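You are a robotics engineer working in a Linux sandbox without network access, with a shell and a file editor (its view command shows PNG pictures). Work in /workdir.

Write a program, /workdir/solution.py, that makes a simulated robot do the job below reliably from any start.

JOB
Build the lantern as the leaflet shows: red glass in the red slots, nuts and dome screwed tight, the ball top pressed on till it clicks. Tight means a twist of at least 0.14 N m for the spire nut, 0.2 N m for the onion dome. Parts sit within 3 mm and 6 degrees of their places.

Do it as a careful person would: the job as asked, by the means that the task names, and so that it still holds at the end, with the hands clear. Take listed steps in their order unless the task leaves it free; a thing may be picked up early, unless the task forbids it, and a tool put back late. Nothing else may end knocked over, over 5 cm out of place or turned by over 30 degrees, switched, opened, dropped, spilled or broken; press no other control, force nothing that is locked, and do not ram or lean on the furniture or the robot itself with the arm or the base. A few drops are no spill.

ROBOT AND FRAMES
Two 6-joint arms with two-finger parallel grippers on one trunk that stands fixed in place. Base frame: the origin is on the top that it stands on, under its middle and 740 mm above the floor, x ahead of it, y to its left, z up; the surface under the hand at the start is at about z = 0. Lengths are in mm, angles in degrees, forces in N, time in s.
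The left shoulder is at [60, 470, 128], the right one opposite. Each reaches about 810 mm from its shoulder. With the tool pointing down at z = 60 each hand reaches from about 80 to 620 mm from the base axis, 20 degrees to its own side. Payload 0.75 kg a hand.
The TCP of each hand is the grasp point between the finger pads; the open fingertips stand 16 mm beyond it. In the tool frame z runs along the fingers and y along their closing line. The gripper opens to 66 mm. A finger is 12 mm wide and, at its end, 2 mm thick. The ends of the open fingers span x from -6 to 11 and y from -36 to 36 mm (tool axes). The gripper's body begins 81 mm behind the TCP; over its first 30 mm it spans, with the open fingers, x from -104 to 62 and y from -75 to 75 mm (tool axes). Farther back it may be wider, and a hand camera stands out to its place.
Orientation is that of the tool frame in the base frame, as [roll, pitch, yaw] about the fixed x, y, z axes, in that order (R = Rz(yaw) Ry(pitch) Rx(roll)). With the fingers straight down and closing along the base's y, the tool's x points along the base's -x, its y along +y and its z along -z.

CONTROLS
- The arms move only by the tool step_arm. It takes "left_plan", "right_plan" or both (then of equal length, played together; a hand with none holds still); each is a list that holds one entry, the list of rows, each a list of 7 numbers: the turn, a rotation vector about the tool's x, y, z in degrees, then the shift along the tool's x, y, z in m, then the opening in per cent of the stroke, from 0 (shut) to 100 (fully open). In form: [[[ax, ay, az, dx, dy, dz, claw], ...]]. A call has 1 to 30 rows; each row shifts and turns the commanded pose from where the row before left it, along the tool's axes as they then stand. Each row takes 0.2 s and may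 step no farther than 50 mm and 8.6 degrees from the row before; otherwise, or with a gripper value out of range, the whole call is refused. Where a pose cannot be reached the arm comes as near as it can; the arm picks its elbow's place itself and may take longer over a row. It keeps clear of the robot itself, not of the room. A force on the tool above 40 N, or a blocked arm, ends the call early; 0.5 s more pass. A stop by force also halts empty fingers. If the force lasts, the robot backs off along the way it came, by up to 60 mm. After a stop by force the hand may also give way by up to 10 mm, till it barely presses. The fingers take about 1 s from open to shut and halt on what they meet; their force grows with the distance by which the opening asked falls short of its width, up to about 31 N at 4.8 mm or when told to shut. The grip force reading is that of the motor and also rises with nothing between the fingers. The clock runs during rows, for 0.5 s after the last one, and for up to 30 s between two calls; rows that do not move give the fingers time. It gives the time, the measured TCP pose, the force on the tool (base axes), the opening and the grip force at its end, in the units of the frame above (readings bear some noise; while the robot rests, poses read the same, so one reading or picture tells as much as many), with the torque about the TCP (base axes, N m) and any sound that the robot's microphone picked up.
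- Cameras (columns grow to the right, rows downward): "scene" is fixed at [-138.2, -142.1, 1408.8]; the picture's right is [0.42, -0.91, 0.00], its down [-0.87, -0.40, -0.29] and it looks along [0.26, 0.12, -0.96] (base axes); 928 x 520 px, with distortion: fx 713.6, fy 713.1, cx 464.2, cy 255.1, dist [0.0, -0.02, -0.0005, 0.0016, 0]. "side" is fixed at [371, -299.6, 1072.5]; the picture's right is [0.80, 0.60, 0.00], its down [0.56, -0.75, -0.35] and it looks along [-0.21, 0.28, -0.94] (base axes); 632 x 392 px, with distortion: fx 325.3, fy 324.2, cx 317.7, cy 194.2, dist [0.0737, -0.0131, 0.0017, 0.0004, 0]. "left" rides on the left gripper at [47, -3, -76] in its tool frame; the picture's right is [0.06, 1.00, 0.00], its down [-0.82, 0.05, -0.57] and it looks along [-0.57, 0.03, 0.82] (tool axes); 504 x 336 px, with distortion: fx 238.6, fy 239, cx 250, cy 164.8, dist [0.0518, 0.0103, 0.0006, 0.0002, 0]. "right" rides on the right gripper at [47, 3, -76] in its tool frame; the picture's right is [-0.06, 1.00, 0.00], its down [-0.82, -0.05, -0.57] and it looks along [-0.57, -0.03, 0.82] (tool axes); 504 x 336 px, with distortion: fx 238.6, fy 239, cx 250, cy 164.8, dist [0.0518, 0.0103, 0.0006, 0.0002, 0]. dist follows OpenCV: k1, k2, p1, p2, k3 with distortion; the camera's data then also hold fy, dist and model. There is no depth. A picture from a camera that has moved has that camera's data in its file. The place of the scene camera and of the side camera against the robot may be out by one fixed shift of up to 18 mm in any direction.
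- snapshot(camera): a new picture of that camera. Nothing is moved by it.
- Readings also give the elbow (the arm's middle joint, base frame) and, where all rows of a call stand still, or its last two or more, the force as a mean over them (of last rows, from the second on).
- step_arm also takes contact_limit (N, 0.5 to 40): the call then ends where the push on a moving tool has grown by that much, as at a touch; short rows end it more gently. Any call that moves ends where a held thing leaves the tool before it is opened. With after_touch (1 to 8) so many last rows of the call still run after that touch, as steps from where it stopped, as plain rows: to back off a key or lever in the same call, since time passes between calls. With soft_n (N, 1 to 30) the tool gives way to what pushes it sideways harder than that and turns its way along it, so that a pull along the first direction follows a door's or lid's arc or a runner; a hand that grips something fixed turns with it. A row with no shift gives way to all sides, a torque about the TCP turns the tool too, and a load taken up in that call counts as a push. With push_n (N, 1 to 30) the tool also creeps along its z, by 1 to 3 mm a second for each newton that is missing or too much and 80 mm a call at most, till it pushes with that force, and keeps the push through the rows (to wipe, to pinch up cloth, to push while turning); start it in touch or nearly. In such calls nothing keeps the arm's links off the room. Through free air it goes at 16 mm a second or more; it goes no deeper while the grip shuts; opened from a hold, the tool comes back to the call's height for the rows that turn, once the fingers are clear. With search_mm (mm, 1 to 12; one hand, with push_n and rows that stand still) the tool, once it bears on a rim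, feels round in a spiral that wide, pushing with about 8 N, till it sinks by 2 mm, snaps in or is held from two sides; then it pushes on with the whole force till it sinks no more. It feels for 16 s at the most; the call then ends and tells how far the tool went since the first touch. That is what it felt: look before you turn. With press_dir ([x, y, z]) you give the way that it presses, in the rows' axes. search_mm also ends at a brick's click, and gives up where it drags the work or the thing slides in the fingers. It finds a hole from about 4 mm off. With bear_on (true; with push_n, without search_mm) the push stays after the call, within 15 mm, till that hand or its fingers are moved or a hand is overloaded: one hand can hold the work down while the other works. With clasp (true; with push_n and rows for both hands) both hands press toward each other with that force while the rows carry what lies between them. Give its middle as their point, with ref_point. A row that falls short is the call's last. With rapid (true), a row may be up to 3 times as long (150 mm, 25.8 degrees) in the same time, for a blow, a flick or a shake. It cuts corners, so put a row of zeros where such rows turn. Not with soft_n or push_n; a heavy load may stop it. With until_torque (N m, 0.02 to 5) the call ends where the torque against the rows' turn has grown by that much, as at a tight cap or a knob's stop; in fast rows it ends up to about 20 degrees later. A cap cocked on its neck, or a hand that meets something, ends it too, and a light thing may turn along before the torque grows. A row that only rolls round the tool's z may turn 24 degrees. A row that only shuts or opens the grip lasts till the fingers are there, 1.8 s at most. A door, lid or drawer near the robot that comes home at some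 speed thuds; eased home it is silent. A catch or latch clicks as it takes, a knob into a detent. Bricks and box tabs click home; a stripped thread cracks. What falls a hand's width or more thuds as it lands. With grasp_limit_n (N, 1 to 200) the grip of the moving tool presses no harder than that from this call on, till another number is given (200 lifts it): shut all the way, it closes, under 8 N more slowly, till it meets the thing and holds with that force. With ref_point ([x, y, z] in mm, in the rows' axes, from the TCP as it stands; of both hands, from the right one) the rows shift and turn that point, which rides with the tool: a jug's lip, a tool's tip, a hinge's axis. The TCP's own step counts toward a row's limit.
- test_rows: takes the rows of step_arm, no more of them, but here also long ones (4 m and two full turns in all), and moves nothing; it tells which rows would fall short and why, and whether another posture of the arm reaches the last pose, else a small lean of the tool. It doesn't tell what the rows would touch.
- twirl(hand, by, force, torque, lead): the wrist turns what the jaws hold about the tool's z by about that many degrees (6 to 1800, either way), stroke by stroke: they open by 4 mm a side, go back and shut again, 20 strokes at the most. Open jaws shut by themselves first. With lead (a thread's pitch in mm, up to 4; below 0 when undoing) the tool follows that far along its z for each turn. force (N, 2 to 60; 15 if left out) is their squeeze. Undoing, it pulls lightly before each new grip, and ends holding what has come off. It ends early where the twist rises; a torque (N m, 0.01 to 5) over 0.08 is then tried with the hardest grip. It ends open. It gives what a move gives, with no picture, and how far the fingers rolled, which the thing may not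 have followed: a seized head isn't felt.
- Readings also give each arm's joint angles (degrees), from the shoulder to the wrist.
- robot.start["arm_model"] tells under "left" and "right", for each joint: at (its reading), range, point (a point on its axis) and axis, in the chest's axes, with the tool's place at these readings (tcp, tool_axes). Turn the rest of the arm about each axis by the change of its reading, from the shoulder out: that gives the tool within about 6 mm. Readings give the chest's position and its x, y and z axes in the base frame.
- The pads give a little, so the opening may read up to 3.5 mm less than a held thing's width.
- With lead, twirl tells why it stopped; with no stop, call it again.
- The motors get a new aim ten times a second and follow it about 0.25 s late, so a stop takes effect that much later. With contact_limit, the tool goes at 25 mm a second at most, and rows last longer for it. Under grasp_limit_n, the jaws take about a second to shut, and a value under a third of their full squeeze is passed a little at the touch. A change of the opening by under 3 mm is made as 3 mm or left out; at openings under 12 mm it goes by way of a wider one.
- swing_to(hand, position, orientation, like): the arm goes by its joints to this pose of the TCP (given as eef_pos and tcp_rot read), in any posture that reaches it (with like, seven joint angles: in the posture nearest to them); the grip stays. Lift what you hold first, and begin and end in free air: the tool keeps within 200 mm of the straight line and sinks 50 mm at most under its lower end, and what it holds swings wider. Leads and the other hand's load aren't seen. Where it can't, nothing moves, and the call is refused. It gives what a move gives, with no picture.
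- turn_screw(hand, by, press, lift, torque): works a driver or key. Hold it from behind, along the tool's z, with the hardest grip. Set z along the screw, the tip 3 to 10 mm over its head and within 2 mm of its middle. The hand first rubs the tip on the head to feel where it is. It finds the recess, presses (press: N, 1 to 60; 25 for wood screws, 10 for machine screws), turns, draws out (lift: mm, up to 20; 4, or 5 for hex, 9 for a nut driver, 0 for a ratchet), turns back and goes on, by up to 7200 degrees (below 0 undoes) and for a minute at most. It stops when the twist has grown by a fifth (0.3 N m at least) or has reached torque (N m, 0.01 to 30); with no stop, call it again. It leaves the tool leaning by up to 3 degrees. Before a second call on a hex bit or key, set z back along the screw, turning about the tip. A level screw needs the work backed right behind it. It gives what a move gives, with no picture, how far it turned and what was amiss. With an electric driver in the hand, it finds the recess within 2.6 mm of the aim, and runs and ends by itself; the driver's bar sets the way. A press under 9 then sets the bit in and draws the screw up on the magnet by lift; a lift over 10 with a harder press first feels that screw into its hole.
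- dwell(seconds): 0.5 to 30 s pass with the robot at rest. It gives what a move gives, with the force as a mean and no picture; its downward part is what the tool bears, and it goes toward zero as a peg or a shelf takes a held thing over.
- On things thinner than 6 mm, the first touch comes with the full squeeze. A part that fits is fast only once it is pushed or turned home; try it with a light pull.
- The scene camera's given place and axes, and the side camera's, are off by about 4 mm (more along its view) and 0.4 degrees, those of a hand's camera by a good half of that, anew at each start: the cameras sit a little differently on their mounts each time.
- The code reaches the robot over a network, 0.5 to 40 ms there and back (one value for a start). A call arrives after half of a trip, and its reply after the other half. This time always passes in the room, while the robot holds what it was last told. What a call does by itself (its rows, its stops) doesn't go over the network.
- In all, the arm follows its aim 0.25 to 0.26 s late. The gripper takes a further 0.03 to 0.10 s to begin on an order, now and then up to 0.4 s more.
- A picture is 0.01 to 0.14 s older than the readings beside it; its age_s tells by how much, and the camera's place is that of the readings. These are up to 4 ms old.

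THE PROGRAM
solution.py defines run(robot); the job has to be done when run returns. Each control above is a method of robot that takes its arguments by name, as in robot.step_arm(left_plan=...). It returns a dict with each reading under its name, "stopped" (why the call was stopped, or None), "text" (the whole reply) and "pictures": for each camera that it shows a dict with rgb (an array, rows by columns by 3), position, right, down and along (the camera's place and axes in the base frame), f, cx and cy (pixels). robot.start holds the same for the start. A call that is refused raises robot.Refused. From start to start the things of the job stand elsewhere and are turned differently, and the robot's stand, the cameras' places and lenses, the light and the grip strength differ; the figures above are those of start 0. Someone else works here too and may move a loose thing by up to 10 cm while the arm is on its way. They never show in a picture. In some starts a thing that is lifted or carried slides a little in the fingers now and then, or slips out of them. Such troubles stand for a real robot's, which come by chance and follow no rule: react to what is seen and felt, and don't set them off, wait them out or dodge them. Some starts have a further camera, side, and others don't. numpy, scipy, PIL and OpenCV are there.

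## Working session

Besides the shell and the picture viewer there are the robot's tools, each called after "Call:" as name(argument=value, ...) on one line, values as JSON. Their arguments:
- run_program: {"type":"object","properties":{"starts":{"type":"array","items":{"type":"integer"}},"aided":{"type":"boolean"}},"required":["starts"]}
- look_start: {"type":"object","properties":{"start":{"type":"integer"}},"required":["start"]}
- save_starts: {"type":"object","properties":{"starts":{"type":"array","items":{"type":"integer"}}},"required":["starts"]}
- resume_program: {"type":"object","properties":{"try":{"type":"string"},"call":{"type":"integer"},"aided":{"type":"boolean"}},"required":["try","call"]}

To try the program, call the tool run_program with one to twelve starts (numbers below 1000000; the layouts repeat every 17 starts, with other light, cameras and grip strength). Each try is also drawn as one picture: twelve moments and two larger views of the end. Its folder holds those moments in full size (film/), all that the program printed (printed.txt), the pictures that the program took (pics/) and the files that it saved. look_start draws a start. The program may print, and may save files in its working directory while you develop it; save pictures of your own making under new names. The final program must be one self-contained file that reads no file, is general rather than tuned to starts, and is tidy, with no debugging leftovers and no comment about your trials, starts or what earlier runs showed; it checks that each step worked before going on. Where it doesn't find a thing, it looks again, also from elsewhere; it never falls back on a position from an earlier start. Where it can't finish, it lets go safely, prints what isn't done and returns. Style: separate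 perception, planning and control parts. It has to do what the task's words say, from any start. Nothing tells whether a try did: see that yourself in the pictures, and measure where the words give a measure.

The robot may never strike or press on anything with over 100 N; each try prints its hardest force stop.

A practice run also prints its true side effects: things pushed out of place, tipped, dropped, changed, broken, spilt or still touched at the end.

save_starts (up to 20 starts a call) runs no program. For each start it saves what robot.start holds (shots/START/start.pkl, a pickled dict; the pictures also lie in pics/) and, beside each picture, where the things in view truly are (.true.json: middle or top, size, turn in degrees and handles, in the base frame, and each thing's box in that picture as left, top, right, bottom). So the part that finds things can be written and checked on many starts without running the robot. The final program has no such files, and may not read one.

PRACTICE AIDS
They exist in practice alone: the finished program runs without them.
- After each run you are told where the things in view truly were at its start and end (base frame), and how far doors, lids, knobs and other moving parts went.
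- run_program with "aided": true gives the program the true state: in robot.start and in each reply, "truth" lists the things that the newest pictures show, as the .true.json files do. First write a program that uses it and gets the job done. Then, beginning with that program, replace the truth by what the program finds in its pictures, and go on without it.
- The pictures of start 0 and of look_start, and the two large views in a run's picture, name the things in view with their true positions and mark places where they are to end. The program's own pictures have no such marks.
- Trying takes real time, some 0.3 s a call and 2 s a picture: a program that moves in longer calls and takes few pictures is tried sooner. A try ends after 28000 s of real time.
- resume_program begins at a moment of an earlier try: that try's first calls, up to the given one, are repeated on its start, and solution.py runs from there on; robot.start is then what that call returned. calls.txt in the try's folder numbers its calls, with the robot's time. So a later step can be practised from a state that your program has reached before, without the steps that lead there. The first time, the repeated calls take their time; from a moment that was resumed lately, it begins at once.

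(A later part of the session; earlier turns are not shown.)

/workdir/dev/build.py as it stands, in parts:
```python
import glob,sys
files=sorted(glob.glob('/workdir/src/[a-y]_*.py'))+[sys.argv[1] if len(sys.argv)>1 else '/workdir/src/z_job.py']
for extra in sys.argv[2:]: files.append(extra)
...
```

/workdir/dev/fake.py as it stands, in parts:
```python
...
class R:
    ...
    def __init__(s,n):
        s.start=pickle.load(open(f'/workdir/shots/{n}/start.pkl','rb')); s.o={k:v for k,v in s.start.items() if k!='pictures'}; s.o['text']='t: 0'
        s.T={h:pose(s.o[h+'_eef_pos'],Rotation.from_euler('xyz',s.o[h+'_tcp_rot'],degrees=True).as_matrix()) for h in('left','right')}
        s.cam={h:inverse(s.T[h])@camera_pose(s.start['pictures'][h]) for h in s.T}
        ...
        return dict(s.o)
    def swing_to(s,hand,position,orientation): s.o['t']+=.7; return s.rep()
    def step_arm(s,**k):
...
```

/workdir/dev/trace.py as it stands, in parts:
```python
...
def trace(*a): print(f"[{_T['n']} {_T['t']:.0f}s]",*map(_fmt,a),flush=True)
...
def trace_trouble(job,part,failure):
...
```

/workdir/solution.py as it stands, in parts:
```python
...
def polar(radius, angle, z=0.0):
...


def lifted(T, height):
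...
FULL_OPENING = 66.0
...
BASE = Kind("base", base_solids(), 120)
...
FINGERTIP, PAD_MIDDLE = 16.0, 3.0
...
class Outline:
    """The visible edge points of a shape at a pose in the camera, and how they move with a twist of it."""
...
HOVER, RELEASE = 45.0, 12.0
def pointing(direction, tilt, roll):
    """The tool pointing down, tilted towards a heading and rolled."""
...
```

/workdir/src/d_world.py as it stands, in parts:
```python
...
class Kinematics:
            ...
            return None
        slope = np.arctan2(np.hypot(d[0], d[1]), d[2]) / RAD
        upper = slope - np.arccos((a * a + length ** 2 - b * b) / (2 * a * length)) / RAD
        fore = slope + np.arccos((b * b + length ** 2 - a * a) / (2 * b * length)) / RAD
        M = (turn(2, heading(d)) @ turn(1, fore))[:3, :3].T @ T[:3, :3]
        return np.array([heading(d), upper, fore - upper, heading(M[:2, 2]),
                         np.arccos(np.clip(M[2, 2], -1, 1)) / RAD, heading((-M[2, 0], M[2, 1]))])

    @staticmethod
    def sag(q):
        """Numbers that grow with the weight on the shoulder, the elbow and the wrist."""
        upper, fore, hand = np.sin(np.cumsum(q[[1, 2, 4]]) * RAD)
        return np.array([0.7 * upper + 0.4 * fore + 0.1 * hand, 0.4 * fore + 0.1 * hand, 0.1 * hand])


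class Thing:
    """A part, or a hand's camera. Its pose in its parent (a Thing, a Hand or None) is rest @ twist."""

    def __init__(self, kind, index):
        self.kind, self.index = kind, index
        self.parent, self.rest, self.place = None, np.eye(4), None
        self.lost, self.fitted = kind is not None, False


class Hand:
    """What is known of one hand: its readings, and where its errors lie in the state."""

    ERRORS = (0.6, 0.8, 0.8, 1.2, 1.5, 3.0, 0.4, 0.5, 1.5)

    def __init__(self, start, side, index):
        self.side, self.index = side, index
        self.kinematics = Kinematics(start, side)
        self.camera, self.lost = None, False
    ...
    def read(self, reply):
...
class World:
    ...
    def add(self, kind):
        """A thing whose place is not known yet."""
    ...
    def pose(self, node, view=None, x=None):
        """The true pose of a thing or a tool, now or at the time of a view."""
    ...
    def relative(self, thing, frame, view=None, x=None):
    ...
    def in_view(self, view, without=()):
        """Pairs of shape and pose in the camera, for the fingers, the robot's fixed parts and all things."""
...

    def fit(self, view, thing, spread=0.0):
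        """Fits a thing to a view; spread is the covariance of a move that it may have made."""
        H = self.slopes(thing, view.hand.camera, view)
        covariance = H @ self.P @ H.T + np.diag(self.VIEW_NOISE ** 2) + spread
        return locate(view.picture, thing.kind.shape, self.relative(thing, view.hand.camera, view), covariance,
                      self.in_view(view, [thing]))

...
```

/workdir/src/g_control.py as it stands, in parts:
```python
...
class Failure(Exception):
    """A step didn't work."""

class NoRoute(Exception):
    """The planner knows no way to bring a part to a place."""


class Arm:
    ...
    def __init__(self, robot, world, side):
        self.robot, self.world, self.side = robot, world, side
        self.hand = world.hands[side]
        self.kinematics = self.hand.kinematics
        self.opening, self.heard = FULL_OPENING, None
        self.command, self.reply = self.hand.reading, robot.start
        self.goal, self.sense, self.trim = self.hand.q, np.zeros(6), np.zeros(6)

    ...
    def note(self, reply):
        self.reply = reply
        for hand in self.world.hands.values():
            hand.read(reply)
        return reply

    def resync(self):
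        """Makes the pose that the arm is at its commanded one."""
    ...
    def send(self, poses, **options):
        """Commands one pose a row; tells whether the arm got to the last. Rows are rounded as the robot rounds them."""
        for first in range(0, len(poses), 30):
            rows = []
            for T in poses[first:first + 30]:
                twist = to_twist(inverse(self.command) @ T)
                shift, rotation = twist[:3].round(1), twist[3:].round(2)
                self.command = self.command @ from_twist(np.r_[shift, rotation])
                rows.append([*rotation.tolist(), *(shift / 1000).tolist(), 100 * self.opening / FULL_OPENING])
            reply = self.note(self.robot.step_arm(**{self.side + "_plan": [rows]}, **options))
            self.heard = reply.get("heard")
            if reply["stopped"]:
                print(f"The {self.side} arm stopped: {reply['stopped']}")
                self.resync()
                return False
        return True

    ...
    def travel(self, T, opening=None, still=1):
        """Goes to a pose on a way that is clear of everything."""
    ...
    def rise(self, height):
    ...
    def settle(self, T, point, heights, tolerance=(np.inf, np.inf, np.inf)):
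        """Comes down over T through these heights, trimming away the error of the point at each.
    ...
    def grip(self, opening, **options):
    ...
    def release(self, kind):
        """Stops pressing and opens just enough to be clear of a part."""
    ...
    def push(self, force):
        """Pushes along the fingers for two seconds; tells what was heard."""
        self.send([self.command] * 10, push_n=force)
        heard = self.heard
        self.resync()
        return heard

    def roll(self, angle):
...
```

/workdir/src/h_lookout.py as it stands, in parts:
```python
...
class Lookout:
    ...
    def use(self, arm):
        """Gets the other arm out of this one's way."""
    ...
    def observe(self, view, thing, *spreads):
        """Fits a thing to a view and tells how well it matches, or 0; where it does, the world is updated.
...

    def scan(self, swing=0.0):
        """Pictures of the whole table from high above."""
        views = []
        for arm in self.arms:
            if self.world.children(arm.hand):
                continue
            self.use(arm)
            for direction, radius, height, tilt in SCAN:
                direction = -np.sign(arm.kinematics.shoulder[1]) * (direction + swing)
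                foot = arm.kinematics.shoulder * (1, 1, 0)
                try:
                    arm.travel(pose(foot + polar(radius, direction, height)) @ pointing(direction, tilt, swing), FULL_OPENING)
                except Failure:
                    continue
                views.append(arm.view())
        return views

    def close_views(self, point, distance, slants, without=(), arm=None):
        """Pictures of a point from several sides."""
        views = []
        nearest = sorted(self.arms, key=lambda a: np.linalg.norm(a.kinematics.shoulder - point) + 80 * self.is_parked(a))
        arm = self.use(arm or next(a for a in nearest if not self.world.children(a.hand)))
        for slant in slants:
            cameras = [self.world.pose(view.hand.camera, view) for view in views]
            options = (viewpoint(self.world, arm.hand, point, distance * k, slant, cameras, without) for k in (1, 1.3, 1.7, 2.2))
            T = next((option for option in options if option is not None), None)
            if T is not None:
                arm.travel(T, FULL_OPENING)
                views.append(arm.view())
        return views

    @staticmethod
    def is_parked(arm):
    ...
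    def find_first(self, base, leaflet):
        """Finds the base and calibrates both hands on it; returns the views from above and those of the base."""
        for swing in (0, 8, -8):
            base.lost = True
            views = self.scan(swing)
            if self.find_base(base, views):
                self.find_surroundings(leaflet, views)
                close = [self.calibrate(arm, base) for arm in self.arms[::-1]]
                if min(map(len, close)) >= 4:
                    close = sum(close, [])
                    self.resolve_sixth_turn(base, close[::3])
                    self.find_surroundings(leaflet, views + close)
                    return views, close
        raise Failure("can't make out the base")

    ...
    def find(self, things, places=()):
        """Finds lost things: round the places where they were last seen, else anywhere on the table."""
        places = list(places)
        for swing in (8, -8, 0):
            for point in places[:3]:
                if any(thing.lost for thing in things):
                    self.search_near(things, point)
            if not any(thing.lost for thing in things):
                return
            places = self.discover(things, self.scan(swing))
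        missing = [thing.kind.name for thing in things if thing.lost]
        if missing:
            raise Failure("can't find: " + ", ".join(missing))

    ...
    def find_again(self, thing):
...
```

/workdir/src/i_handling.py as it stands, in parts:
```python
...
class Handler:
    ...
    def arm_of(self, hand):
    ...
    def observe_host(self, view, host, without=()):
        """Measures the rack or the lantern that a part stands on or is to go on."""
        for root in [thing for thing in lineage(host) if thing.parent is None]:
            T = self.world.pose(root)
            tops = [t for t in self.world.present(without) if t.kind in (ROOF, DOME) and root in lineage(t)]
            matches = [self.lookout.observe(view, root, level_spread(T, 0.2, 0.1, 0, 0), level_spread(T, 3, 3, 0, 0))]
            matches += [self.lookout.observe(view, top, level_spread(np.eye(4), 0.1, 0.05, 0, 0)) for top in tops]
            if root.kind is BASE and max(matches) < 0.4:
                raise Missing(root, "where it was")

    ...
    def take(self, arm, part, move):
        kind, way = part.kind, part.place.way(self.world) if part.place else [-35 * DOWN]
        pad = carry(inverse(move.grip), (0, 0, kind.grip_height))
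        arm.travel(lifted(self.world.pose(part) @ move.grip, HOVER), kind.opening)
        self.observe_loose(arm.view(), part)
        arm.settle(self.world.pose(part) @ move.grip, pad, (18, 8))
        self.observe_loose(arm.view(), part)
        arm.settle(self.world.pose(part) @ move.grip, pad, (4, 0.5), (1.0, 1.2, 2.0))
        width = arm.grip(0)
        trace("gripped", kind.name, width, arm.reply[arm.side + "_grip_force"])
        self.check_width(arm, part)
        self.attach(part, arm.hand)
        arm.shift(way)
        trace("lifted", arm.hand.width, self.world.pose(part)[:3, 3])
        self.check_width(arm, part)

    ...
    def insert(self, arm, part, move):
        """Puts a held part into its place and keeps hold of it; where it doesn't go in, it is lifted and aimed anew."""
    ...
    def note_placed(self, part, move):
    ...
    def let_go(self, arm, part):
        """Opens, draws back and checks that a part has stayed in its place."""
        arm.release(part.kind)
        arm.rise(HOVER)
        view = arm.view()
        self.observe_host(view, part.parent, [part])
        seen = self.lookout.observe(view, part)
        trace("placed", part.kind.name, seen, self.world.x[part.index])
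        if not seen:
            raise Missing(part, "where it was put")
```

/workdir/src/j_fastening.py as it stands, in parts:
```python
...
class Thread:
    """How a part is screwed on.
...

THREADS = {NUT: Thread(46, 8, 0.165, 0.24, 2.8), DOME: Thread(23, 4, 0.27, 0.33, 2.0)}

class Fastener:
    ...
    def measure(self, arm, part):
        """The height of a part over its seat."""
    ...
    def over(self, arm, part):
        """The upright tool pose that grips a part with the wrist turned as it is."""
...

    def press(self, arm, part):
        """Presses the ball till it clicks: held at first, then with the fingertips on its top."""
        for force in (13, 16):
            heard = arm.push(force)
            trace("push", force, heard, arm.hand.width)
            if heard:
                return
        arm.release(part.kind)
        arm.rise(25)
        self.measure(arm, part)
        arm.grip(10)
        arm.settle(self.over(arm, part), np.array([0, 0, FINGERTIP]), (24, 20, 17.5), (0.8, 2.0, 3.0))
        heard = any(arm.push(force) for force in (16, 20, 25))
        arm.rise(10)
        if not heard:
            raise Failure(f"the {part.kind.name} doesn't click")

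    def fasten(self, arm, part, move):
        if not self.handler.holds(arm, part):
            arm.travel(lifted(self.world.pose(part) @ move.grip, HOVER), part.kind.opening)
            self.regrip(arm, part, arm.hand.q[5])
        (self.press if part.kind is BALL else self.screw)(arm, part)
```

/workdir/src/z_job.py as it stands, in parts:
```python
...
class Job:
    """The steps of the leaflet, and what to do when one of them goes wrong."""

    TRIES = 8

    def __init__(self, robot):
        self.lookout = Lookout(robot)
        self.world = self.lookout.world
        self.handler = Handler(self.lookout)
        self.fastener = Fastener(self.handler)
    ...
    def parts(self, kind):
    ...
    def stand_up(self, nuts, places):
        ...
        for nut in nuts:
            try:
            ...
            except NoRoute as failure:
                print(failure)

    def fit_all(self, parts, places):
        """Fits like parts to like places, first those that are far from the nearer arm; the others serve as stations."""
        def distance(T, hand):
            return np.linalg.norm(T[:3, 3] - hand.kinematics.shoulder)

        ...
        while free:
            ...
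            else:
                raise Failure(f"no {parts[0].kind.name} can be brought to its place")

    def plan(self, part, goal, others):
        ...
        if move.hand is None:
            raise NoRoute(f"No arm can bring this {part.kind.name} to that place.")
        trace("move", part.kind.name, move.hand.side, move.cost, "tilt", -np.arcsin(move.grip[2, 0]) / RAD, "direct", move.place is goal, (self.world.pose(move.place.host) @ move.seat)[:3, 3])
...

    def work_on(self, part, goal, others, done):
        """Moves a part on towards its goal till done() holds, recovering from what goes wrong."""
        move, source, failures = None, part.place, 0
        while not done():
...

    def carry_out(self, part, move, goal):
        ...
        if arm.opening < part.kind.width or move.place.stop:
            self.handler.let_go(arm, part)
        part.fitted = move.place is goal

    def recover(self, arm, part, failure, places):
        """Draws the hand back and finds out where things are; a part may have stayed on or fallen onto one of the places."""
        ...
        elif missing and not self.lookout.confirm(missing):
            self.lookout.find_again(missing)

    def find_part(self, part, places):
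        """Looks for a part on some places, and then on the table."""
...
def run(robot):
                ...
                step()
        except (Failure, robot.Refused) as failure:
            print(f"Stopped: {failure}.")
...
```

```bash
cd /workdir; grep " D " runs/016_start5/printed.txt | awk '{printf "%s:%s ",$4,$5}'; echo; grep -vE "settle" runs/010_start5/printed.txt | cut -c1-160 | head -20; python3 - <<'E'
def sub(f,a,b):
    s=open(f).read(); assert s.count(a)==1,(f,a,s.count(a)); open(f,'w').write(s.replace(a,b))
g='src/g_control.py'
sub(g,'''            self.heard = reply.get("heard")
''','')
sub(g,'self.opening, self.heard = FULL_OPENING, None','self.opening, self.sounds = FULL_OPENING, ""')
sub(g,'''        self.reply = reply
''','''        self.reply = reply
        self.sounds += str(reply.get("heard", ""))
''')
sub(g,'''        """Pushes along the fingers for two seconds; tells what was heard."""
        self.send([self.command] * 10, push_n=force)
        heard = self.heard
        self.resync()
        return heard
''','''        """Pushes along the fingers for two seconds."""
        if self.send([self.command] * 10, push_n=force):
            self.resync()
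''')
sub(g,'''class NoRoute(Exception):
    """The planner knows no way to bring a part to a place."""
''','''class DeadEnd(Exception):
    """A step can't work, however often it is tried."""


class NoRoute(DeadEnd):
    """The planner knows no way to bring a part to a place."""
''')
h='src/h_lookout.py'
sub(h,'''raise Failure("can't find: "''','''raise DeadEnd("can't find: "''')
sub(h,'''raise Failure("can't make out''','''raise DeadEnd("can't make out''')
sub(h,'''            if T is not None:
                arm.travel(T, FULL_OPENING)
                views.append(arm.view())
        return views
''','''            views += self.look_from(arm, T)
        return views
''')
sub(h,'''                try:
                    arm.travel(pose(foot + polar(radius, direction, height)) @ pointing(direction, tilt, swing), FULL_OPENING)
                except Failure:
                    continue
                views.append(arm.view())
''','''                views += self.look_from(arm, pose(foot + polar(radius, direction, height)) @ pointing(direction, tilt, swing))
''')
sub(h,'''            if T is not None:
                arm.travel(T, FULL_OPENING)
                view = arm.view()
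                if self.observe(view, base):
                    views.append(view)
''','''            views += [view for view in self.look_from(arm, T) if self.observe(view, base)]
''')
sub(h,'''    def scan(self, swing=0.0):''','''    @staticmethod
    def look_from(arm, T):
        """A list with the view from a tool pose, or an empty one where the arm doesn't get there."""
        if T is None:
            return []
        try:
            arm.travel(T, FULL_OPENING)
        except Failure as failure:
            print(f"Trouble: {failure}.")
            return []
        return [arm.view()]

    def scan(self, swing=0.0):''')
sub('src/d_world.py','''    def fit(self, view, thing''','''    def shows(self, view, thing):
        """Whether a good part of a thing's edges should be seen in a view."""
        T = self.relative(thing, view.hand.camera, view)
        return len(Outline(view.picture, thing.kind.shape, T, self.in_view(view, [thing])).local) > 80

    def fit(self, view, thing''')
i='src/i_handling.py'
sub(i,'''            if root.kind is BASE and max(matches) < 0.4:''','''            if root.kind is BASE and max(matches) < 0.4 and any(self.world.shows(view, t) for t in [root, *tops]):''')
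sub(i,'''        """Opens, draws back and checks that a part has stayed in its place."""
        arm.release(part.kind)
        arm.rise(HOVER)
        view''','''        arm.release(part.kind)
        arm.rise(HOVER)

    def check_placed(self, arm, part):
        view''')
sub(i,'''        arm.travel(lifted(self.world.pose(part) @ move.grip, HOVER), kind.opening)
''','''        arm.sounds = ""
        arm.travel(lifted(self.world.pose(part) @ move.grip, HOVER), kind.opening)
''')
j='src/j_fastening.py'
s=open(j).read(); a=s.index('    def press(self'); b=s.index('    def fasten(self')
open(j,'w').write(s[:a]+'''    @staticmethod
    def push_till_click(arm, forces):
        for force in [*forces, None]:
            if "snap" in arm.sounds or "click" in arm.sounds:
                return True
            if force:
                arm.push(force)
                trace("push", force, arm.sounds, arm.hand.width)
        return False

    def press(self, arm, part):
        """Presses the ball till it clicks: held at first, then with the fingertips on its top."""
        if self.push_till_click(arm, (13, 16)):
            return
        self.handler.let_go(arm, part)
        self.measure(arm, part)
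        arm.grip(12.5)
        arm.settle(self.over(arm, part), np.array([0, 0, FINGERTIP]), (28, 22, 17.5), (0.8, 2.0, 3.0))
        clicked = self.push_till_click(arm, (16, 20, 25))
        arm.rise(10)
        if not clicked:
            raise Failure(f"the {part.kind.name} doesn't click")

'''+s[b:].rstrip('\n')+'\n        self.handler.let_go(arm, part)\n')
sub(j,'DOME: Thread(23,','DOME: Thread(18,')
z='src/z_job.py'
sub(z,'''                    print(failure)
                    continue
                free.remove(goal)
''','''                    print(failure)
                    if part.place not in free:
                        continue
                    part.fitted = True
                free.remove(part.place)
''')
sub(z,'raise Failure(f"no {parts[0]','raise DeadEnd(f"no {parts[0]')
s=open(z).read(); a=s.index('        move, source, failures = None'); b=s.index('    def recover(self')
open(z,'w').write(s[:a]+'''        move, source, trouble = None, part.place, None
        for _ in range(self.TRIES):
            try:
                if trouble:
                    self.recover(self.handler.arm_of(move.hand), part, trouble, [move.place, source])
                trouble = None
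                if done():
                    return
                if part.parent not in self.world.hands.values() and part.place is not goal:
                    move, source = self.plan(part, goal, others), part.place
                self.carry_out(part, move, goal)
            except Failure as failure:
                print(f"Trouble: {failure}.")
                trace_trouble(self, part, failure)
                trouble = failure
        raise DeadEnd(f"the {part.kind.name} can't be fitted")

    def carry_out(self, part, move, goal):
        """Does what is left to do of a move."""
        handler = self.handler
        arm = self.lookout.use(handler.arm_of(move.hand))
        if part.place is not move.place:
            if part.parent is not arm.hand:
                handler.take(arm, part, move)
            handler.insert(arm, part, move)
            handler.note_placed(part, move)
            if not move.place.stop:
                handler.let_go(arm, part)
                handler.check_placed(arm, part)
        if move.place.stop:
            self.fastener.fasten(arm, part, move)
        part.fitted = move.place is goal

'''+s[b:])
sub(z,'''            self.lookout.find_again(missing)
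''','''            self.lookout.find_again(missing)
        self.lookout.find([thing for thing in self.world.things if thing.lost and thing is not self.leaflet])
''')
sub(z,'TRIES = 8','TRIES = 12')
sub(z,'except (Failure, robot.Refused)','except (Failure, DeadEnd, robot.Refused)')
sub(z,'''raise NoRoute(f"No arm can bring this {part.kind.name} to that place.")''','''raise NoRoute(f"no arm can bring this {part.kind.name} to that place")''')
E
python3 dev/build.py src/z_job.py dev/state.py dev/trace.py; cat > dev/names.py <<'E'
"""Undefined names and over-long lines in solution.py"""
import ast,builtins,symtable,sys
src=open('/workdir/solution.py').read(); top=symtable.symtable(src,'s','exec')
g={s.get_name() for s in top.get_symbols() if s.is_assigned() or s.is_imported() or s.is_namespace()}|set(dir(builtins))
used=set()
def walk(t):
    for s in t.get_symbols():
        if s.is_global() and s.is_referenced():
            used.add(s.get_name())
            if s.get_name() not in g: print('undefined',s.get_name(),t.get_name())
    for c in t.get_children(): walk(c)
walk(top)
print('unused',sorted(g-used-set(dir(builtins))))
tree=ast.parse(src); attrs={n.attr for n in ast.walk(tree) if isinstance(n,ast.Attribute)}
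defs={f.name for c in ast.walk(tree) if isinstance(c,ast.ClassDef) for f in c.body if isinstance(f,ast.FunctionDef)}
print('unused methods',sorted(d for d in defs-attrs if not d.startswith('__')))
E
python3 dev/names.py
```

```text
26:0.04 49:0.09 72:0.06 95:0.06 118:0.02 141:0.06 164:0.05 -158:0.08 -135:0.03 -112:0.06 -89:0.05 -66:0.04 -43:0.06 -20:0.08 3:0.08 26:0.07 50:0.08 72:0.08 95:0.06 118:0.03 141:0.05 164:0.06 -158:0.11 -135:0.05 -112:0.05 -89:0.09 -66:0.08 -43:0.09 -20:0.05 3:0.06 26:0.06 48:0.15 -56:0.16 -52:0.17 -48:0.26 -45:0.34 -41:0.41 
resume /workdir/runs/009_start5/state_panels.pkl
[492 0s] move roof right 1.43 tilt 0.00 direct True [253.14 -26.41 111.83]
[495 616s] fit 495 roof match 0.84 n 426 cost 4.35 d [-0.87  0.51 -0.52 -0.29 -0.13 -0.26]
[498 619s] fit 498 roof match 0.84 n 528 cost 1.25 d [-0.17  0.02 -0.33 -0.15 -0.13 -0.29]
[501 622s] gripped roof 55.40 23.00
[502 624s] lifted 55.40 [ 264.09 -278.53   28.94]
[505 628s] fit 505 base None
[505 628s] fit 505 roof match 0.83 n 526 cost 0.76 d [-0.09  0.35 -0.13 -0.2   0.    0.34]
[505 628s] held True 55.40 [-0.12  0.28 -0.12 -0.2  -0.    0.34] spread 0.31
[509 631s] sink 7.60 reached 5.71 [-0.58 -0.21 -1.89 -0.12  0.29  0.05] [1.7, 4.4, 0.3]
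[510 632s] sink -4 reached -0.89 [-0.21  0.12  3.11  0.16  0.15  0.03] [6.3, 12.0, 14.2]
[513 635s] fit 513 roof match 0.85 n 424 cost 0.35 d [ 0.05 -0.04 -0.54 -0.26 -0.19 -0.04]
[513 635s] placed roof True [ 0.05 -0.04 -0.52 -0.26 -0.19 -0.04]
[513 635s] CHECKPOINT roof call 513
[513 635s] move nut right 1.72 tilt -42.00 direct False [ 395.   -200.      0.31]
[515 644s] fit 515 nut match 0.55 n 78 cost 7.10 d [-0.87  0.54  0.07 -1.   -0.17  0.  ]
[518 647s] fit 518 nut match 0.71 n 105 cost 23.95 d [-1.57 -0.27  4.68  2.19  0.05  0.  ] LOOSE
[521 650s] gripped nut 18.20 23.00
[522 651s] lifted 18.20 [ 418.59 -265.02   41.  ]
[525 657s] fit 525 nut match 0.64 n 101 cost 2.31 d [-1.17 -0.29 -0.15  0.06  0.42  0.01]
unused ['finger_solids', 'load_job']
unused methods []
```

```bash
cd /workdir; sed -i "s/def swing_to(s,hand,position,orientation)/def swing_to(s,hand,position,orientation,**k)/; s/s.o\['text'\]='t: 0'/s.o['text']='t: 0'; s.o['stopped']=None/" dev/fake.py; OMP_NUM_THREADS=1 timeout 300 python3 dev/fake.py 3 2>&1 | grep -v "^left\|^right\|candidate\|fit " | tail -8
```

```text
[50 58s] CHECKPOINT noway50 call 50
Trouble: the right arm has no clear way.
[78 89s] CHECKPOINT noway78 call 78
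Trouble: the right arm has no clear way.
Stopped: can't make out the base.
Not fitted: column, column, column, column, column, column, panel, panel, panel, panel, panel, panel, roof, socket, candle, dome, ball, nut, nut, nut
[87 99s] CHECKPOINT end call 87
[87 99s] real 18.24 cpu 18.95
```

Call:
run_program(starts=[17,18,19,20,21,22,23,24,25,26,27,28], aided=true)

```text
start 17: the simulator could not run this start; take another

start 18: the simulator could not run this start; take another

start 19: the program ran to its end; ended at 291 s after 127 calls; force stops 0; side effects: none; picture: runs/018_start19/film.png
truly, at the start (base frame, mm): lantern base middle [266.0, -19.0, 63.0], turned -93.0 degrees; candle socket middle [398.0, -94.0, 14.0], turned 98.0 degrees; short candle middle [165.0, -350.0, 29.0], turned -128.0 degrees; lantern column middle [248.0, 364.0, 60.0], turned -80.0 degrees; pierced brass panel middle [377.0, 368.0, 59.0], turned -29.0 degrees; lantern column middle [257.0, 314.0, 60.0], turned -80.0 degrees; red glass panel middle [379.0, 218.0, 59.0], turned -29.0 degrees; lantern column middle [266.0, 265.0, 60.0], turned -80.0 degrees; pierced brass panel middle [378.0, 318.0, 59.0], turned -29.0 degrees; lantern column middle [275.0, 216.0, 60.0], turned -80.0 degrees; red glass panel middle [379.0, 168.0, 59.0], turned -29.0 degrees; lantern column middle [284.0, 167.0, 60.0], turned -80.0 degrees; pierced brass panel middle [378.0, 268.0, 59.0], turned -29.0 degrees; lantern column middle [293.0, 118.0, 60.0], turned -80.0 degrees; red glass panel middle [380.0, 118.0, 59.0], turned -29.0 degrees; lantern roof middle [301.0, -295.0, 14.0], turned -89.0 degrees
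truly, at the end (base frame, mm): lantern base middle [266.0, -19.0, 63.0], turned -93.0 degrees; candle socket middle [266.0, -18.0, 30.0], turned 140.0 degrees; short candle middle [165.0, -350.0, 29.0], turned -128.0 degrees; lantern column middle [248.0, 364.0, 60.0], turned -80.0 degrees; pierced brass panel middle [377.0, 368.0, 59.0], turned -29.0 degrees; lantern column middle [257.0, 314.0, 60.0], turned -80.0 degrees; red glass panel middle [379.0, 218.0, 59.0], turned -29.0 degrees; lantern column middle [266.0, 265.0, 60.0], turned -80.0 degrees; pierced brass panel middle [378.0, 318.0, 59.0], turned -29.0 degrees; lantern column middle [275.0, 216.0, 60.0], turned -80.0 degrees; red glass panel middle [379.0, 168.0, 59.0], turned -29.0 degrees; lantern column middle [284.0, 167.0, 60.0], turned -80.0 degrees; pierced brass panel middle [378.0, 268.0, 59.0], turned -29.0 degrees; lantern column middle [293.0, 118.0, 60.0], turned -80.0 degrees; red glass panel middle [380.0, 118.0, 59.0], turned -29.0 degrees; lantern roof middle [301.0, -295.0, 14.0], turned -89.0 degrees
ght 3.77 tilt -10.00 direct True [263.02 -17.87  16.38]
[105 260s] fit 105 socket match 0.87 n 138 cost 4.07 d [ 0.24 -0.18  0.76  0.19 -0.12  0.09]
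[106 262s] settle 18 [ 0.48  1.07  2.12  0.11 -0.13 -0.08] [0. 0. 0. 0. 0. 0.]
[107 263s] settle 8 [-0.13  0.77  1.03  0.1  -0.13 -0.2 ] [-0.34 -0.75 -1.06 -0.03  0.04  0.05]
[108 263s] fit 108 socket match 0.89 n 183 cost 3.60 d [-0.11 -0.17  0.62  0.23 -0.38 -0.15]
[109 265s] settle 4 [ 0.14  0.53 -1.18  0.05 -0.01  0.04] [-0.34 -0.75 -1.06 -0.03  0.04  0.05]
[110 266s] settle 0.50 [-0.06  0.75  0.61  0.19 -0.04  0.02] [-0.44 -1.12 -0.47 -0.05  0.04  0.02]
[111 267s] gripped socket 29.80 24.50
[112 268s] lifted 29.80 [394.62 -92.76  31.19]
[114 274s] settle 18 [ 0.52  1.22  0.35  0.2  -0.13  0.13] [0. 0. 0. 0. 0. 0.]
[115 274s] fit 115 base match 0.61 n 827 cost 0.93 d [-0.08  0.16 -0.05 -0.02  0.06 -0.03]
[115 274s] fit 115 socket match 0.84 n 182 cost 0.08 d [ 0.14  0.03  0.25  0.07 -0.13  0.  ]
[115 274s] held 0.84 29.80 [ 0.13  0.04  0.23  0.07 -0.13  0.  ] spread 0.38
[116 276s] settle 14.50 [ 0.34  0.97 -0.16  0.16 -0.13  0.15] [0. 0. 0. 0. 0. 0.]
[117 277s] settle 11.50 [-0.65 -0.33 -1.93 -0.02  0.01  0.12] [-0.24 -0.68  0.08 -0.05  0.04 -0.09]
[118 278s] settle 9 [-0.79 -0.64 -0.61 -0.07  0.22 -0.11] [ 0.22 -0.45  1.05 -0.04  0.04 -0.16]
[119 278s] settle 8.60 [ 0.27 -1.09 -0.22 -0.14 -0.07 -0.06] [ 0.77 -0.    1.35 -0.02 -0.03 -0.1 ]
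[120 279s] settle 8.20 [ 1.32  0.87  1.14  0.15 -0.14 -0.06] [ 0.58  0.76  1.46  0.02 -0.01 -0.06]
[121 280s] settle 7.80 [ 0.38 -0.09 -0.42 -0.14 -0.07 -0.06] [-0.34  0.15  0.89 -0.03  0.03 -0.02]
[122 281s] sink 0 reached 1.79 [ 0.12 -0.28  1.79 -0.12  0.03 -0.09] [2.2, 5.1, 6.4]
[123 282s] sink -4.00 reached 0.59 [ 0.02 -0.28  4.59 -0.12  0.03 -0.09] [5.5, 11.3, 14.0]
[126 285s] fit 126 base match 0.68 n 926 cost 0.55 d [-0.06  0.12 -0.14  0.    0.   -0.06]
[126 285s] fit 126 socket match 0.91 n 142 cost 1.77 d [ 0.05  0.36  1.48  0.56 -0.23  0.  ]
[126 285s] placed socket 0.91 [ 0.05  0.33  1.41  0.55 -0.22 -0.  ]
[126 285s] DONE 1 socket [262.72 -17.83  31.46] TRUE candle socket [266.0, -18.0, 30.0] yaw 140.0 tilt 0 z [16.0, 44.0]
[126 285s] CHECKPOINT done1 call 126
no arm can bring this candle to that place
Stopped: no candle can be brought to its place.
Not fitted: column, column, column, column, column, column, panel, panel, panel, panel, panel, panel, roof, candle, dome, ball, nut, nut, nut
[127 291s] CHECKPOINT end call 127
[127 291s] real 1369.98 cpu 124.44

start 20: the program ran to its end; ended at 775 s after 400 calls; force stops 0; side effects: ln rack tipped; picture: runs/018_start20/film.png
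truly, at the start (base frame, mm): lantern base middle [289.0, -57.0, 63.0], turned -94.0 degrees; candle socket middle [138.0, -193.0, 14.0], turned -69.0 degrees; short candle middle [403.0, 50.0, 29.0], turned 24.0 degrees; lantern column middle [300.0, 351.0, 60.0], turned -94.0 degrees; pierced brass panel middle [391.0, 373.0, 59.0], turned -23.0 degrees; lantern column middle [296.0, 301.0, 60.0], turned -94.0 degrees; red glass panel middle [409.0, 224.0, 59.0], turned -23.0 degrees; lantern column middle [293.0, 251.0, 60.0], turned -94.0 degrees; pierced brass panel middle [397.0, 323.0, 59.0], turned -23.0 degrees; lantern column middle [289.0, 202.0, 60.0], turned -94.0 degrees; red glass panel middle [415.0, 174.0, 59.0], turned -23.0 degrees; lantern column middle [286.0, 152.0, 60.0], turned -94.0 degrees; pierced brass panel middle [403.0, 274.0, 59.0], turned -23.0 degrees; lantern column middle [282.0, 102.0, 60.0], turned -94.0 degrees; red glass panel middle [421.0, 125.0, 59.0], turned -23.0 degrees; lantern roof middle [274.0, -342.0, 14.0], turned -1.0 degrees
truly, at the end (base frame, mm): lantern base middle [289.0, -57.0, 63.0], turned -94.0 degrees; candle socket middle [138.0, -193.0, 14.0], turned -69.0 degrees; short candle middle [404.0, 28.0, 29.0], turned 33.0 degrees; lantern column middle [300.0, 351.0, 60.0], turned -94.0 degrees; pierced brass panel middle [497.0, 310.0, 19.0], turned -82.0 degrees; lantern column middle [296.0, 301.0, 60.0], turned -94.0 degrees; red glass panel middle [494.0, 160.0, 19.0], turned -83.0 degrees; lantern column middle [293.0, 251.0, 60.0], turned -94.0 degrees; pierced brass panel middle [497.0, 264.0, 19.0], turned -77.0 degrees; lantern column middle [289.0, 202.0, 60.0], turned -94.0 degrees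; red glass panel middle [494.0, 110.0, 19.0], turned -83.0 degrees; lantern column middle [286.0, 152.0, 60.0], turned -94.0 degrees; pierced brass panel middle [494.0, 212.0, 20.0], turned -80.0 degrees; lantern column middle [282.0, 102.0, 60.0], turned -94.0 degrees; red glass panel middle [493.0, 60.0, 19.0], turned -82.0 degrees; lantern roof middle [274.0, -342.0, 14.0], turned -1.0 degrees
 445s] spot 0.39 [427.5  42.5  11. ]
[222 453s] identify [427.5  42.5  11. ] [('ball', (0.55), 1)]
[228 464s] spot 0.69 [405.  25.  11.]
[232 472s] identify [405.  25.  11.] [('ball', (0.52), 1)]
[232 472s] spot 0.56 [ 312.5 -195.    11. ]
[236 481s] identify [ 312.5 -195.    11. ] [('ball', (0.59), 1)]
[236 481s] spot 0.41 [430.  45.  11.]
[240 490s] identify [430.  45.  11.] [('ball', (0.51), 1)]
[247 507s] spot 0.60 [507.5 212.5  11. ]
[251 513s] identify [507.5 212.5  11. ] [('ball', (0.45), 1)]
[251 513s] spot 0.59 [520.  267.5  11. ]
[255 520s] identify [520.  267.5  11. ] [('ball', (0.49), 1)]
[255 520s] spot 0.51 [477.5 222.5  11. ]
[259 528s] identify [477.5 222.5  11. ] [('ball', (0.58), 1)]
[288 566s] spot 0.83 [ 317.5 -200.    11. ]
[292 574s] identify [ 317.5 -200.    11. ] [('ball', (0.58), 1)]
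[292 574s] spot 0.69 [402.5  25.   11. ]
[296 581s] identify [402.5  25.   11. ] [('ball', (0.54), 1)]
[296 581s] spot 0.62 [542.5 270.   11. ]
[301 595s] identify [542.5 270.   11. ] [('ball', (0.55), 1)]
[308 608s] spot 0.75 [ 315.  -197.5   11. ]
[312 614s] identify [ 315.  -197.5   11. ] [('ball', (0.6), 1)]
[312 614s] spot 0.42 [410.  25.  11.]
[316 623s] identify [410.  25.  11.] [('ball', (0.58), 1)]
[316 623s] spot 0.42 [490.   47.5  11. ]
[320 633s] identify [490.   47.5  11. ] [('ball', (0.49), 1)]
[326 644s] spot 0.67 [405.  25.  11.]
[330 653s] identify [405.  25.  11.] [('ball', (0.51), 1)]
[330 653s] spot 0.41 [430.  40.  11.]
[334 659s] identify [430.  40.  11.] [('ball', (0.5), 1)]
[334 659s] spot 0.37 [377.5 -30.   11. ]
[338 666s] identify [377.5 -30.   11. ] [('ball', (0.27), 1)]
[345 683s] spot 0.62 [520.  267.5  11. ]
[349 691s] identify [520.  267.5  11. ] [('ball', (0.49), 1)]
[349 691s] spot 0.56 [472.5 222.5  11. ]
[353 699s] identify [472.5 222.5  11. ] [('ball', (0.5), 1)]
[353 699s] spot 0.54 [542.5 330.   11. ]
[357 704s] identify [542.5 330.   11. ] [('ball', (0.49), 1)]
[386 744s] spot 0.82 [ 317.5 -200.    11. ]
[390 751s] identify [ 317.5 -200.    11. ] [('ball', (0.57), 1)]
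[390 751s] spot 0.68 [402.5  25.   11. ]
[394 758s] identify [402.5  25.   11. ] [('ball', (0.55), 1)]
[394 758s] spot 0.60 [530.  267.5  11. ]
[399 771s] identify [530.  267.5  11. ] [('ball', (0.53), 1)]
Stopped: can't find: ball.
Not fitted: column, column, column, column, column, column, panel, panel, panel, panel, panel, panel, roof, socket, candle, dome, ball, nut, nut, nut
[400 775s] CHECKPOINT end call 400
[400 775s] real 1815.76 cpu 146.61

start 21: the program ran to its end; ended at 1076 s after 803 calls; force stops 2, the hardest at 53 N; side effects: none; picture: runs/018_start21/film.png
truly, at the start (base frame, mm): lantern base middle [287.0, -30.0, 63.0], turned -90.0 degrees; candle socket middle [410.0, -54.0, 14.0], turned -37.0 degrees; short candle middle [470.0, -367.0, 29.0], turned 70.0 degrees; lantern column middle [255.0, 371.0, 60.0], turned -87.0 degrees; pierced brass panel middle [448.0, 321.0, 59.0], turned -29.0 degrees; lantern column middle [257.0, 321.0, 60.0], turned -87.0 degrees; red glass panel middle [451.0, 171.0, 59.0], turned -29.0 degrees; lantern column middle [260.0, 271.0, 60.0], turned -87.0 degrees; pierced brass panel middle [449.0, 271.0, 59.0], turned -29.0 degrees; lantern column middle [263.0, 221.0, 60.0], turned -87.0 degrees; red glass panel middle [453.0, 121.0, 59.0], turned -29.0 degrees; lantern column middle [265.0, 171.0, 60.0], turned -87.0 degrees; pierced brass panel middle [450.0, 221.0, 59.0], turned -29.0 degrees; lantern column middle [268.0, 121.0, 60.0], turned -87.0 degrees; red glass panel middle [454.0, 71.0, 59.0], turned -29.0 degrees; lantern roof middle [278.0, -294.0, 14.0], turned 57.0 degrees
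truly, at the end (base frame, mm): lantern base middle [288.0, -29.0, 63.0], turned -90.0 degrees; candle socket middle [288.0, -29.0, 30.0], turned 54.0 degrees; short candle middle [288.0, -29.0, 57.0], turned 116.0 degrees; lantern column middle [234.0, 1.0, 64.0], turned -135.0 degrees; pierced brass panel middle [448.0, 321.0, 59.0], turned -29.0 degrees; lantern column middle [342.0, 2.0, 64.0], turned -105.0 degrees; red glass panel middle [451.0, 171.0, 59.0], turned -29.0 degrees; lantern column middle [234.0, -61.0, 64.0], turned -120.0 degrees; pierced brass panel middle [449.0, 271.0, 59.0], turned -29.0 degrees; lantern column middle [341.0, -60.0, 64.0], turned -68.0 degrees; red glass panel middle [453.0, 121.0, 59.0], turned -29.0 degrees; lantern column middle [297.0, -65.0, 32.0], turned -117.0 degrees; pierced brass panel middle [450.0, 221.0, 59.0], turned -29.0 degrees; lantern column middle [288.0, -92.0, 64.0], turned -102.0 degrees; red glass panel middle [454.0, 71.0, 59.0], turned -29.0 degrees; lantern roof middle [278.0, -294.0, 14.0], turned 57.0 degrees
1  1.85 -0.   -0.18  0.19] [0. 0. 0. 0. 0. 0.]
[782 1044s] settle 8 [-0.21  0.19 -0.25  0.04 -0.09 -0.11] [-0.37 -1.06 -0.92  0.    0.06 -0.11]
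[783 1044s] fit 783 column rack match 0.71 n 148 cost 2.45 d [ 0.28 -0.26  0.04 -0.18  0.01  0.02]
[783 1044s] fit 783 column match 0.67 n 167 cost 0.29 d [ 0.01  0.05  0.18  0.05  0.12 -0.01]
[784 1046s] settle 4 [-0.5  -0.5  -0.38  0.16 -0.12 -0.22] [-0.37 -1.06 -0.92  0.    0.06 -0.11]
[785 1047s] settle 0.50 [ 0.12 -0.39  0.53 -0.14 -0.07 -0.21] [-0.01 -0.71 -0.73 -0.05  0.09  0.02]
[786 1048s] gripped column 14.90 33.30
[787 1050s] lifted 14.90 [262.42 367.76  56.93]
[789 1055s] settle 87.40 [ 0.97 -0.27 -1.73  0.31 -0.25 -0.19] [0. 0. 0. 0. 0. 0.]
[790 1055s] fit 790 base match 0.74 n 515 cost 2.15 d [-0.07  0.24  0.26 -0.03 -0.06  0.11]
[790 1055s] fit 790 column match 0.59 n 162 cost 0.28 d [ 0.36  0.63 -0.47  0.39 -0.22 -0.  ]
[790 1055s] held 0.59 14.90 [ 0.36  0.63 -0.41  0.39 -0.22 -0.  ] spread 0.50
[791 1057s] settle 83.90 [ 0.9   0.06 -2.36  0.73 -0.13 -0.28] [0. 0. 0. 0. 0. 0.]
[792 1058s] settle 80.90 [-0.79 -0.78 -0.84  0.17  0.08  0.13] [-0.63 -0.04  1.18 -0.22  0.04  0.17]
[793 1059s] settle 78.40 [-1.08  0.02 -0.35  0.17  0.08  0.13] [-0.08  0.51  1.6  -0.27  0.01  0.09]
[794 1060s] settle 78.00 [0.09 0.45 0.15 0.08 0.05 0.13] [ 0.67  0.49  1.78 -0.32 -0.01  0.01]
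[795 1061s] sink 69.40 reached 71.88 [-0.01  0.45  2.48 -0.33  0.06  0.13] [9.5, -24.6, 7.3]
[796 1062s] sink 65.40 reached 66.46 [-0.38  1.07  1.06 -0.14  0.1   0.13] [8.3, -23.1, 6.2]
[797 1063s] settle 45.40 [-0.18  0.52  2.77 -0.26  0.18  0.13] [ 0.67  0.49  1.78 -0.32 -0.01  0.01]
[798 1065s] settle 15.40 [ 0.4  -1.29  0.51 -0.5  -0.09 -0.18] [ 0.8   0.13  0.4  -0.25 -0.06 -0.07]
[799 1067s] sink -4.00 reached -2.15 [ 0.46 -1.79  1.85 -0.89 -0.18 -0.18] [3.0, -7.1, 7.8]
[802 1070s] fit 802 base match 0.73 n 683 cost 0.81 d [ 0.04 -0.15 -0.01  0.01 -0.06  0.  ]
[802 1070s] fit 802 column match 0.54 n 115 cost 2.13 d [-0.31 -0.34 -1.66  0.51 -0.34  0.  ]
[802 1070s] placed column 0.54 [-0.28 -0.32 -1.59  0.5  -0.34 -0.  ]
[802 1070s] DONE 7 column [237.26  -1.78  62.41] TRUE lantern column [234.0, 1.0, 64.0] yaw -135.0 tilt 0 z [16.0, 112.0]
[802 1070s] CHECKPOINT done7 call 802
no arm can bring this column to that place
Stopped: no column can be brought to its place.
Not fitted: column, panel, panel, panel, panel, panel, panel, roof, dome, ball, nut, nut, nut
[803 1076s] CHECKPOINT end call 803
[803 1076s] real 2355.06 cpu 160.08

start 22: the simulator could not run this start; take another

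start 23: the simulator could not run this start; take another

start 24: the program ran to its end; ended at 1788 s after 1099 calls; force stops 0; side effects: none; picture: runs/018_start24/film.png
truly, at the start (base frame, mm): lantern base middle [264.0, -9.0, 63.0], turned -105.0 degrees; candle socket middle [396.0, -276.0, 14.0], turned 180.0 degrees; short candle middle [136.0, 42.0, 29.0], turned 75.0 degrees; lantern column middle [192.0, 459.0, 60.0], turned -86.0 degrees; pierced brass panel middle [396.0, 432.0, 59.0], turned -35.0 degrees; lantern column middle [195.0, 409.0, 60.0], turned -86.0 degrees; red glass panel middle [383.0, 283.0, 59.0], turned -35.0 degrees; lantern column middle [198.0, 359.0, 60.0], turned -86.0 degrees; pierced brass panel middle [392.0, 382.0, 59.0], turned -35.0 degrees; lantern column middle [202.0, 309.0, 60.0], turned -86.0 degrees; red glass panel middle [379.0, 233.0, 59.0], turned -35.0 degrees; lantern column middle [205.0, 259.0, 60.0], turned -86.0 degrees; pierced brass panel middle [387.0, 332.0, 59.0], turned -35.0 degrees; lantern column middle [208.0, 209.0, 60.0], turned -86.0 degrees; red glass panel middle [374.0, 183.0, 59.0], turned -35.0 degrees; lantern roof middle [150.0, -308.0, 14.0], turned -107.0 degrees
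truly, at the end (base frame, mm): lantern base middle [262.0, -11.0, 63.0], turned -107.0 degrees; candle socket middle [262.0, -11.0, 30.0], turned -152.0 degrees; short candle middle [261.0, -11.0, 57.0], turned 32.0 degrees; lantern column middle [219.0, 35.0, 64.0], turned -119.0 degrees; pierced brass panel middle [213.0, 6.0, 63.0], turned -107.0 degrees; lantern column middle [280.0, 48.0, 64.0], turned -122.0 degrees; red glass panel middle [249.0, 41.0, 63.0], turned 13.0 degrees; lantern column middle [201.0, -26.0, 64.0], turned -146.0 degrees; pierced brass panel middle [299.0, 24.0, 63.0], turned -47.0 degrees; lantern column middle [323.0, 4.0, 64.0], turned -94.0 degrees; red glass panel middle [223.0, -47.0, 63.0], turned -47.0 degrees; lantern column middle [244.0, -71.0, 64.0], turned -109.0 degrees; pierced brass panel middle [273.0, -61.0, 63.0], turned -167.0 degrees; lantern column middle [305.0, -56.0, 64.0], turned -92.0 degrees; red glass panel middle [316.0, -25.0, 63.0], turned -107.0 degrees; lantern roof middle [262.0, -10.0, 126.0], turned 13.0 degrees
7.41 -0.    0.  ]
[994 1574s] spot 0.49 [705.  432.5   9.5]
[998 1581s] identify [705.  432.5   9.5] [('nut', (0.47), 0), ('nut', (0.45), 1)]
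[998 1581s] spot 0.49 [700.  480.    9.5]
[1002 1586s] identify [700.  480.    9.5] [('nut', (0.48), 0), ('nut', (0.43), 1)]
[1002 1586s] spot 0.40 [700.  222.5  13.5]
[1006 1596s] identify [700.  222.5  13.5] [('nut', (0.46), 0), ('nut', (0.43), 1)]
[1012 1612s] spot 0.69 [675.  202.5   9.5]
[1016 1618s] identify [675.  202.5   9.5] [('nut', (0.65), 0), ('nut', (0.6), 1)]
[1016 1618s] fit 1016 nut match 0.21 n 47 cost 8.33 d [ -0.07  -2.46  -4.88 -10.38   0.    -0.  ]
[1016 1618s] fit 1014 nut match 0.22 n 47 cost 7.67 d [ -0.05  -2.57  -4.51 -10.7    0.01  -0.  ]
[1016 1618s] spot 0.45 [675.  175.    9.5]
[1021 1635s] identify [675.  175.    9.5] [('nut', (0.64), 0), ('nut', (0.64), 1)]
[1021 1635s] fit 1021 nut match 0.16 n 54 cost 2.30 d [-2.68 -1.39 -0.08 -0.01 -0.04 -0.  ]
[1021 1635s] fit 1018 nut match 0.22 n 42 cost 0.29 d [-0.95 -0.53 -0.02 -0.01 -0.   -0.  ]
[1021 1635s] spot 0.39 [702.5 360.   13.5]
[1025 1644s] identify [702.5 360.   13.5] [('nut', (0.51), 0), ('nut', (0.46), 1)]
[1025 1644s] spot 0.50 [710.  510.    9.5]
[1029 1651s] identify [710.  510.    9.5] [('nut', (0.51), 0), ('nut', (0.46), 1)]
[1035 1662s] spot 0.66 [675.  202.5   9.5]
[1040 1675s] identify [675.  202.5   9.5] [('nut', (0.62), 0), ('nut', (0.6), 1)]
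[1040 1675s] spot 0.50 [707.5 222.5   9.5]
[1045 1690s] identify [707.5 222.5   9.5] [('nut', (0.48), 0), ('nut', (0.44), 1)]
[1045 1690s] spot 0.39 [702.5 305.   13.5]
[1049 1698s] identify [702.5 305.   13.5] [('nut', (0.48), 0), ('nut', (0.46), 1)]
[1049 1698s] spot 0.45 [705.  552.5   9.5]
[1053 1704s] identify [705.  552.5   9.5] [('nut', (0.5), 0), ('nut', (0.46), 1)]
[1073 1736s] CHECKPOINT noway1073 call 1073
Trouble: the right arm has no clear way.
[1081 1747s] spot 0.39 [697.5 242.5  13.5]
[1086 1761s] identify [697.5 242.5  13.5] [('nut', (0.54), 0), ('nut', (0.51), 1)]
[1086 1761s] spot 0.45 [700.  402.5   9.5]
[1090 1768s] identify [700.  402.5   9.5] [('nut', (0.52), 0), ('nut', (0.45), 1)]
[1090 1768s] spot 0.46 [700.  465.    9.5]
[1094 1776s] identify [700.  465.    9.5] [('nut', (0.5), 0), ('nut', (0.45), 1)]
[1094 1776s] spot 0.45 [702.5 500.    9.5]
[1098 1782s] identify [702.5 500.    9.5] [('nut', (0.53), 0), ('nut', (0.46), 1)]
Stopped: can't find: nut.
Not fitted: dome, ball, nut, nut
[1099 1788s] CHECKPOINT end call 1099
[1099 1788s] real 3280.07 cpu 236.09

start 25: the simulator could not run this start; take another

start 26: the simulator could not run this start; take another

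start 27: the simulator could not run this start; take another

start 28: the simulator could not run this start; take another
```

```bash
cd /workdir; ls runs | tail -14; for d in runs/018*; do echo $d $(ls $d | wc -l) $(tail -1 $d/printed.txt 2>/dev/null| cut -c1-100); done; free -m; nproc; dmesg 2>/dev/null | tail -5; cat /sys/fs/cgroup/memory.events /sys/fs/cgroup/memory.peak /sys/fs/cgroup/memory.max 2>/dev/null; df -h /workdir /tmp | cat
```

```text
016_start5
017_start5
018_start17
018_start18
018_start19
018_start20
018_start21
018_start22
018_start23
018_start24
018_start25
018_start26
018_start27
018_start28
runs/018_start17 20 [63 115s] fit 63 base match 0.53 n 982 cost 1.10 d [ 0.02 -0.02 -0.11 0.1 -0. -0.06]
runs/018_start18 20 [63 113s] slots 0.21 -0.05
runs/018_start19 59 [127 291s] real 1369.98 cpu 124.44
runs/018_start20 51 [400 775s] real 1815.76 cpu 146.61
runs/018_start21 207 [803 1076s] real 2355.06 cpu 160.08
runs/018_start22 7 [36 48s] fit 36 base match 0.65 n 985 cost 1.82 d [-0.96 0.19 -0.4 0.05 0.04 0.04]
runs/018_start23 20 [63 120s] fit 63 base match 0.62 n 1001 cost 0.88 d [ 0.14 0.12 -0.22 0.03 -0.02 -0.01]
runs/018_start24 306 [1099 1788s] real 3280.07 cpu 236.09
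runs/018_start25 7 [36 50s] fit 36 base match 0.57 n 964 cost 1.98 d [-1.01 -0.19 0.23 -0.26 0.11 -0.03]
runs/018_start26 3
runs/018_start27 3
runs/018_start28 4 [32 48s] fit 32 base match 0.79 n 951 cost 1.42 d [-2.19 -0.52 -1.26 -0.16 -0.01 -0.04]
               total        used        free      shared  buff/cache   available
Mem:            3984         357        3573          13         275        3626
Swap:              0           0           0
2
Filesystem      Size  Used Avail Use% Mounted on
/dev/vda        252G  3.9G   78G   5% /
/dev/vda        252G  3.9G   78G   5% /
```

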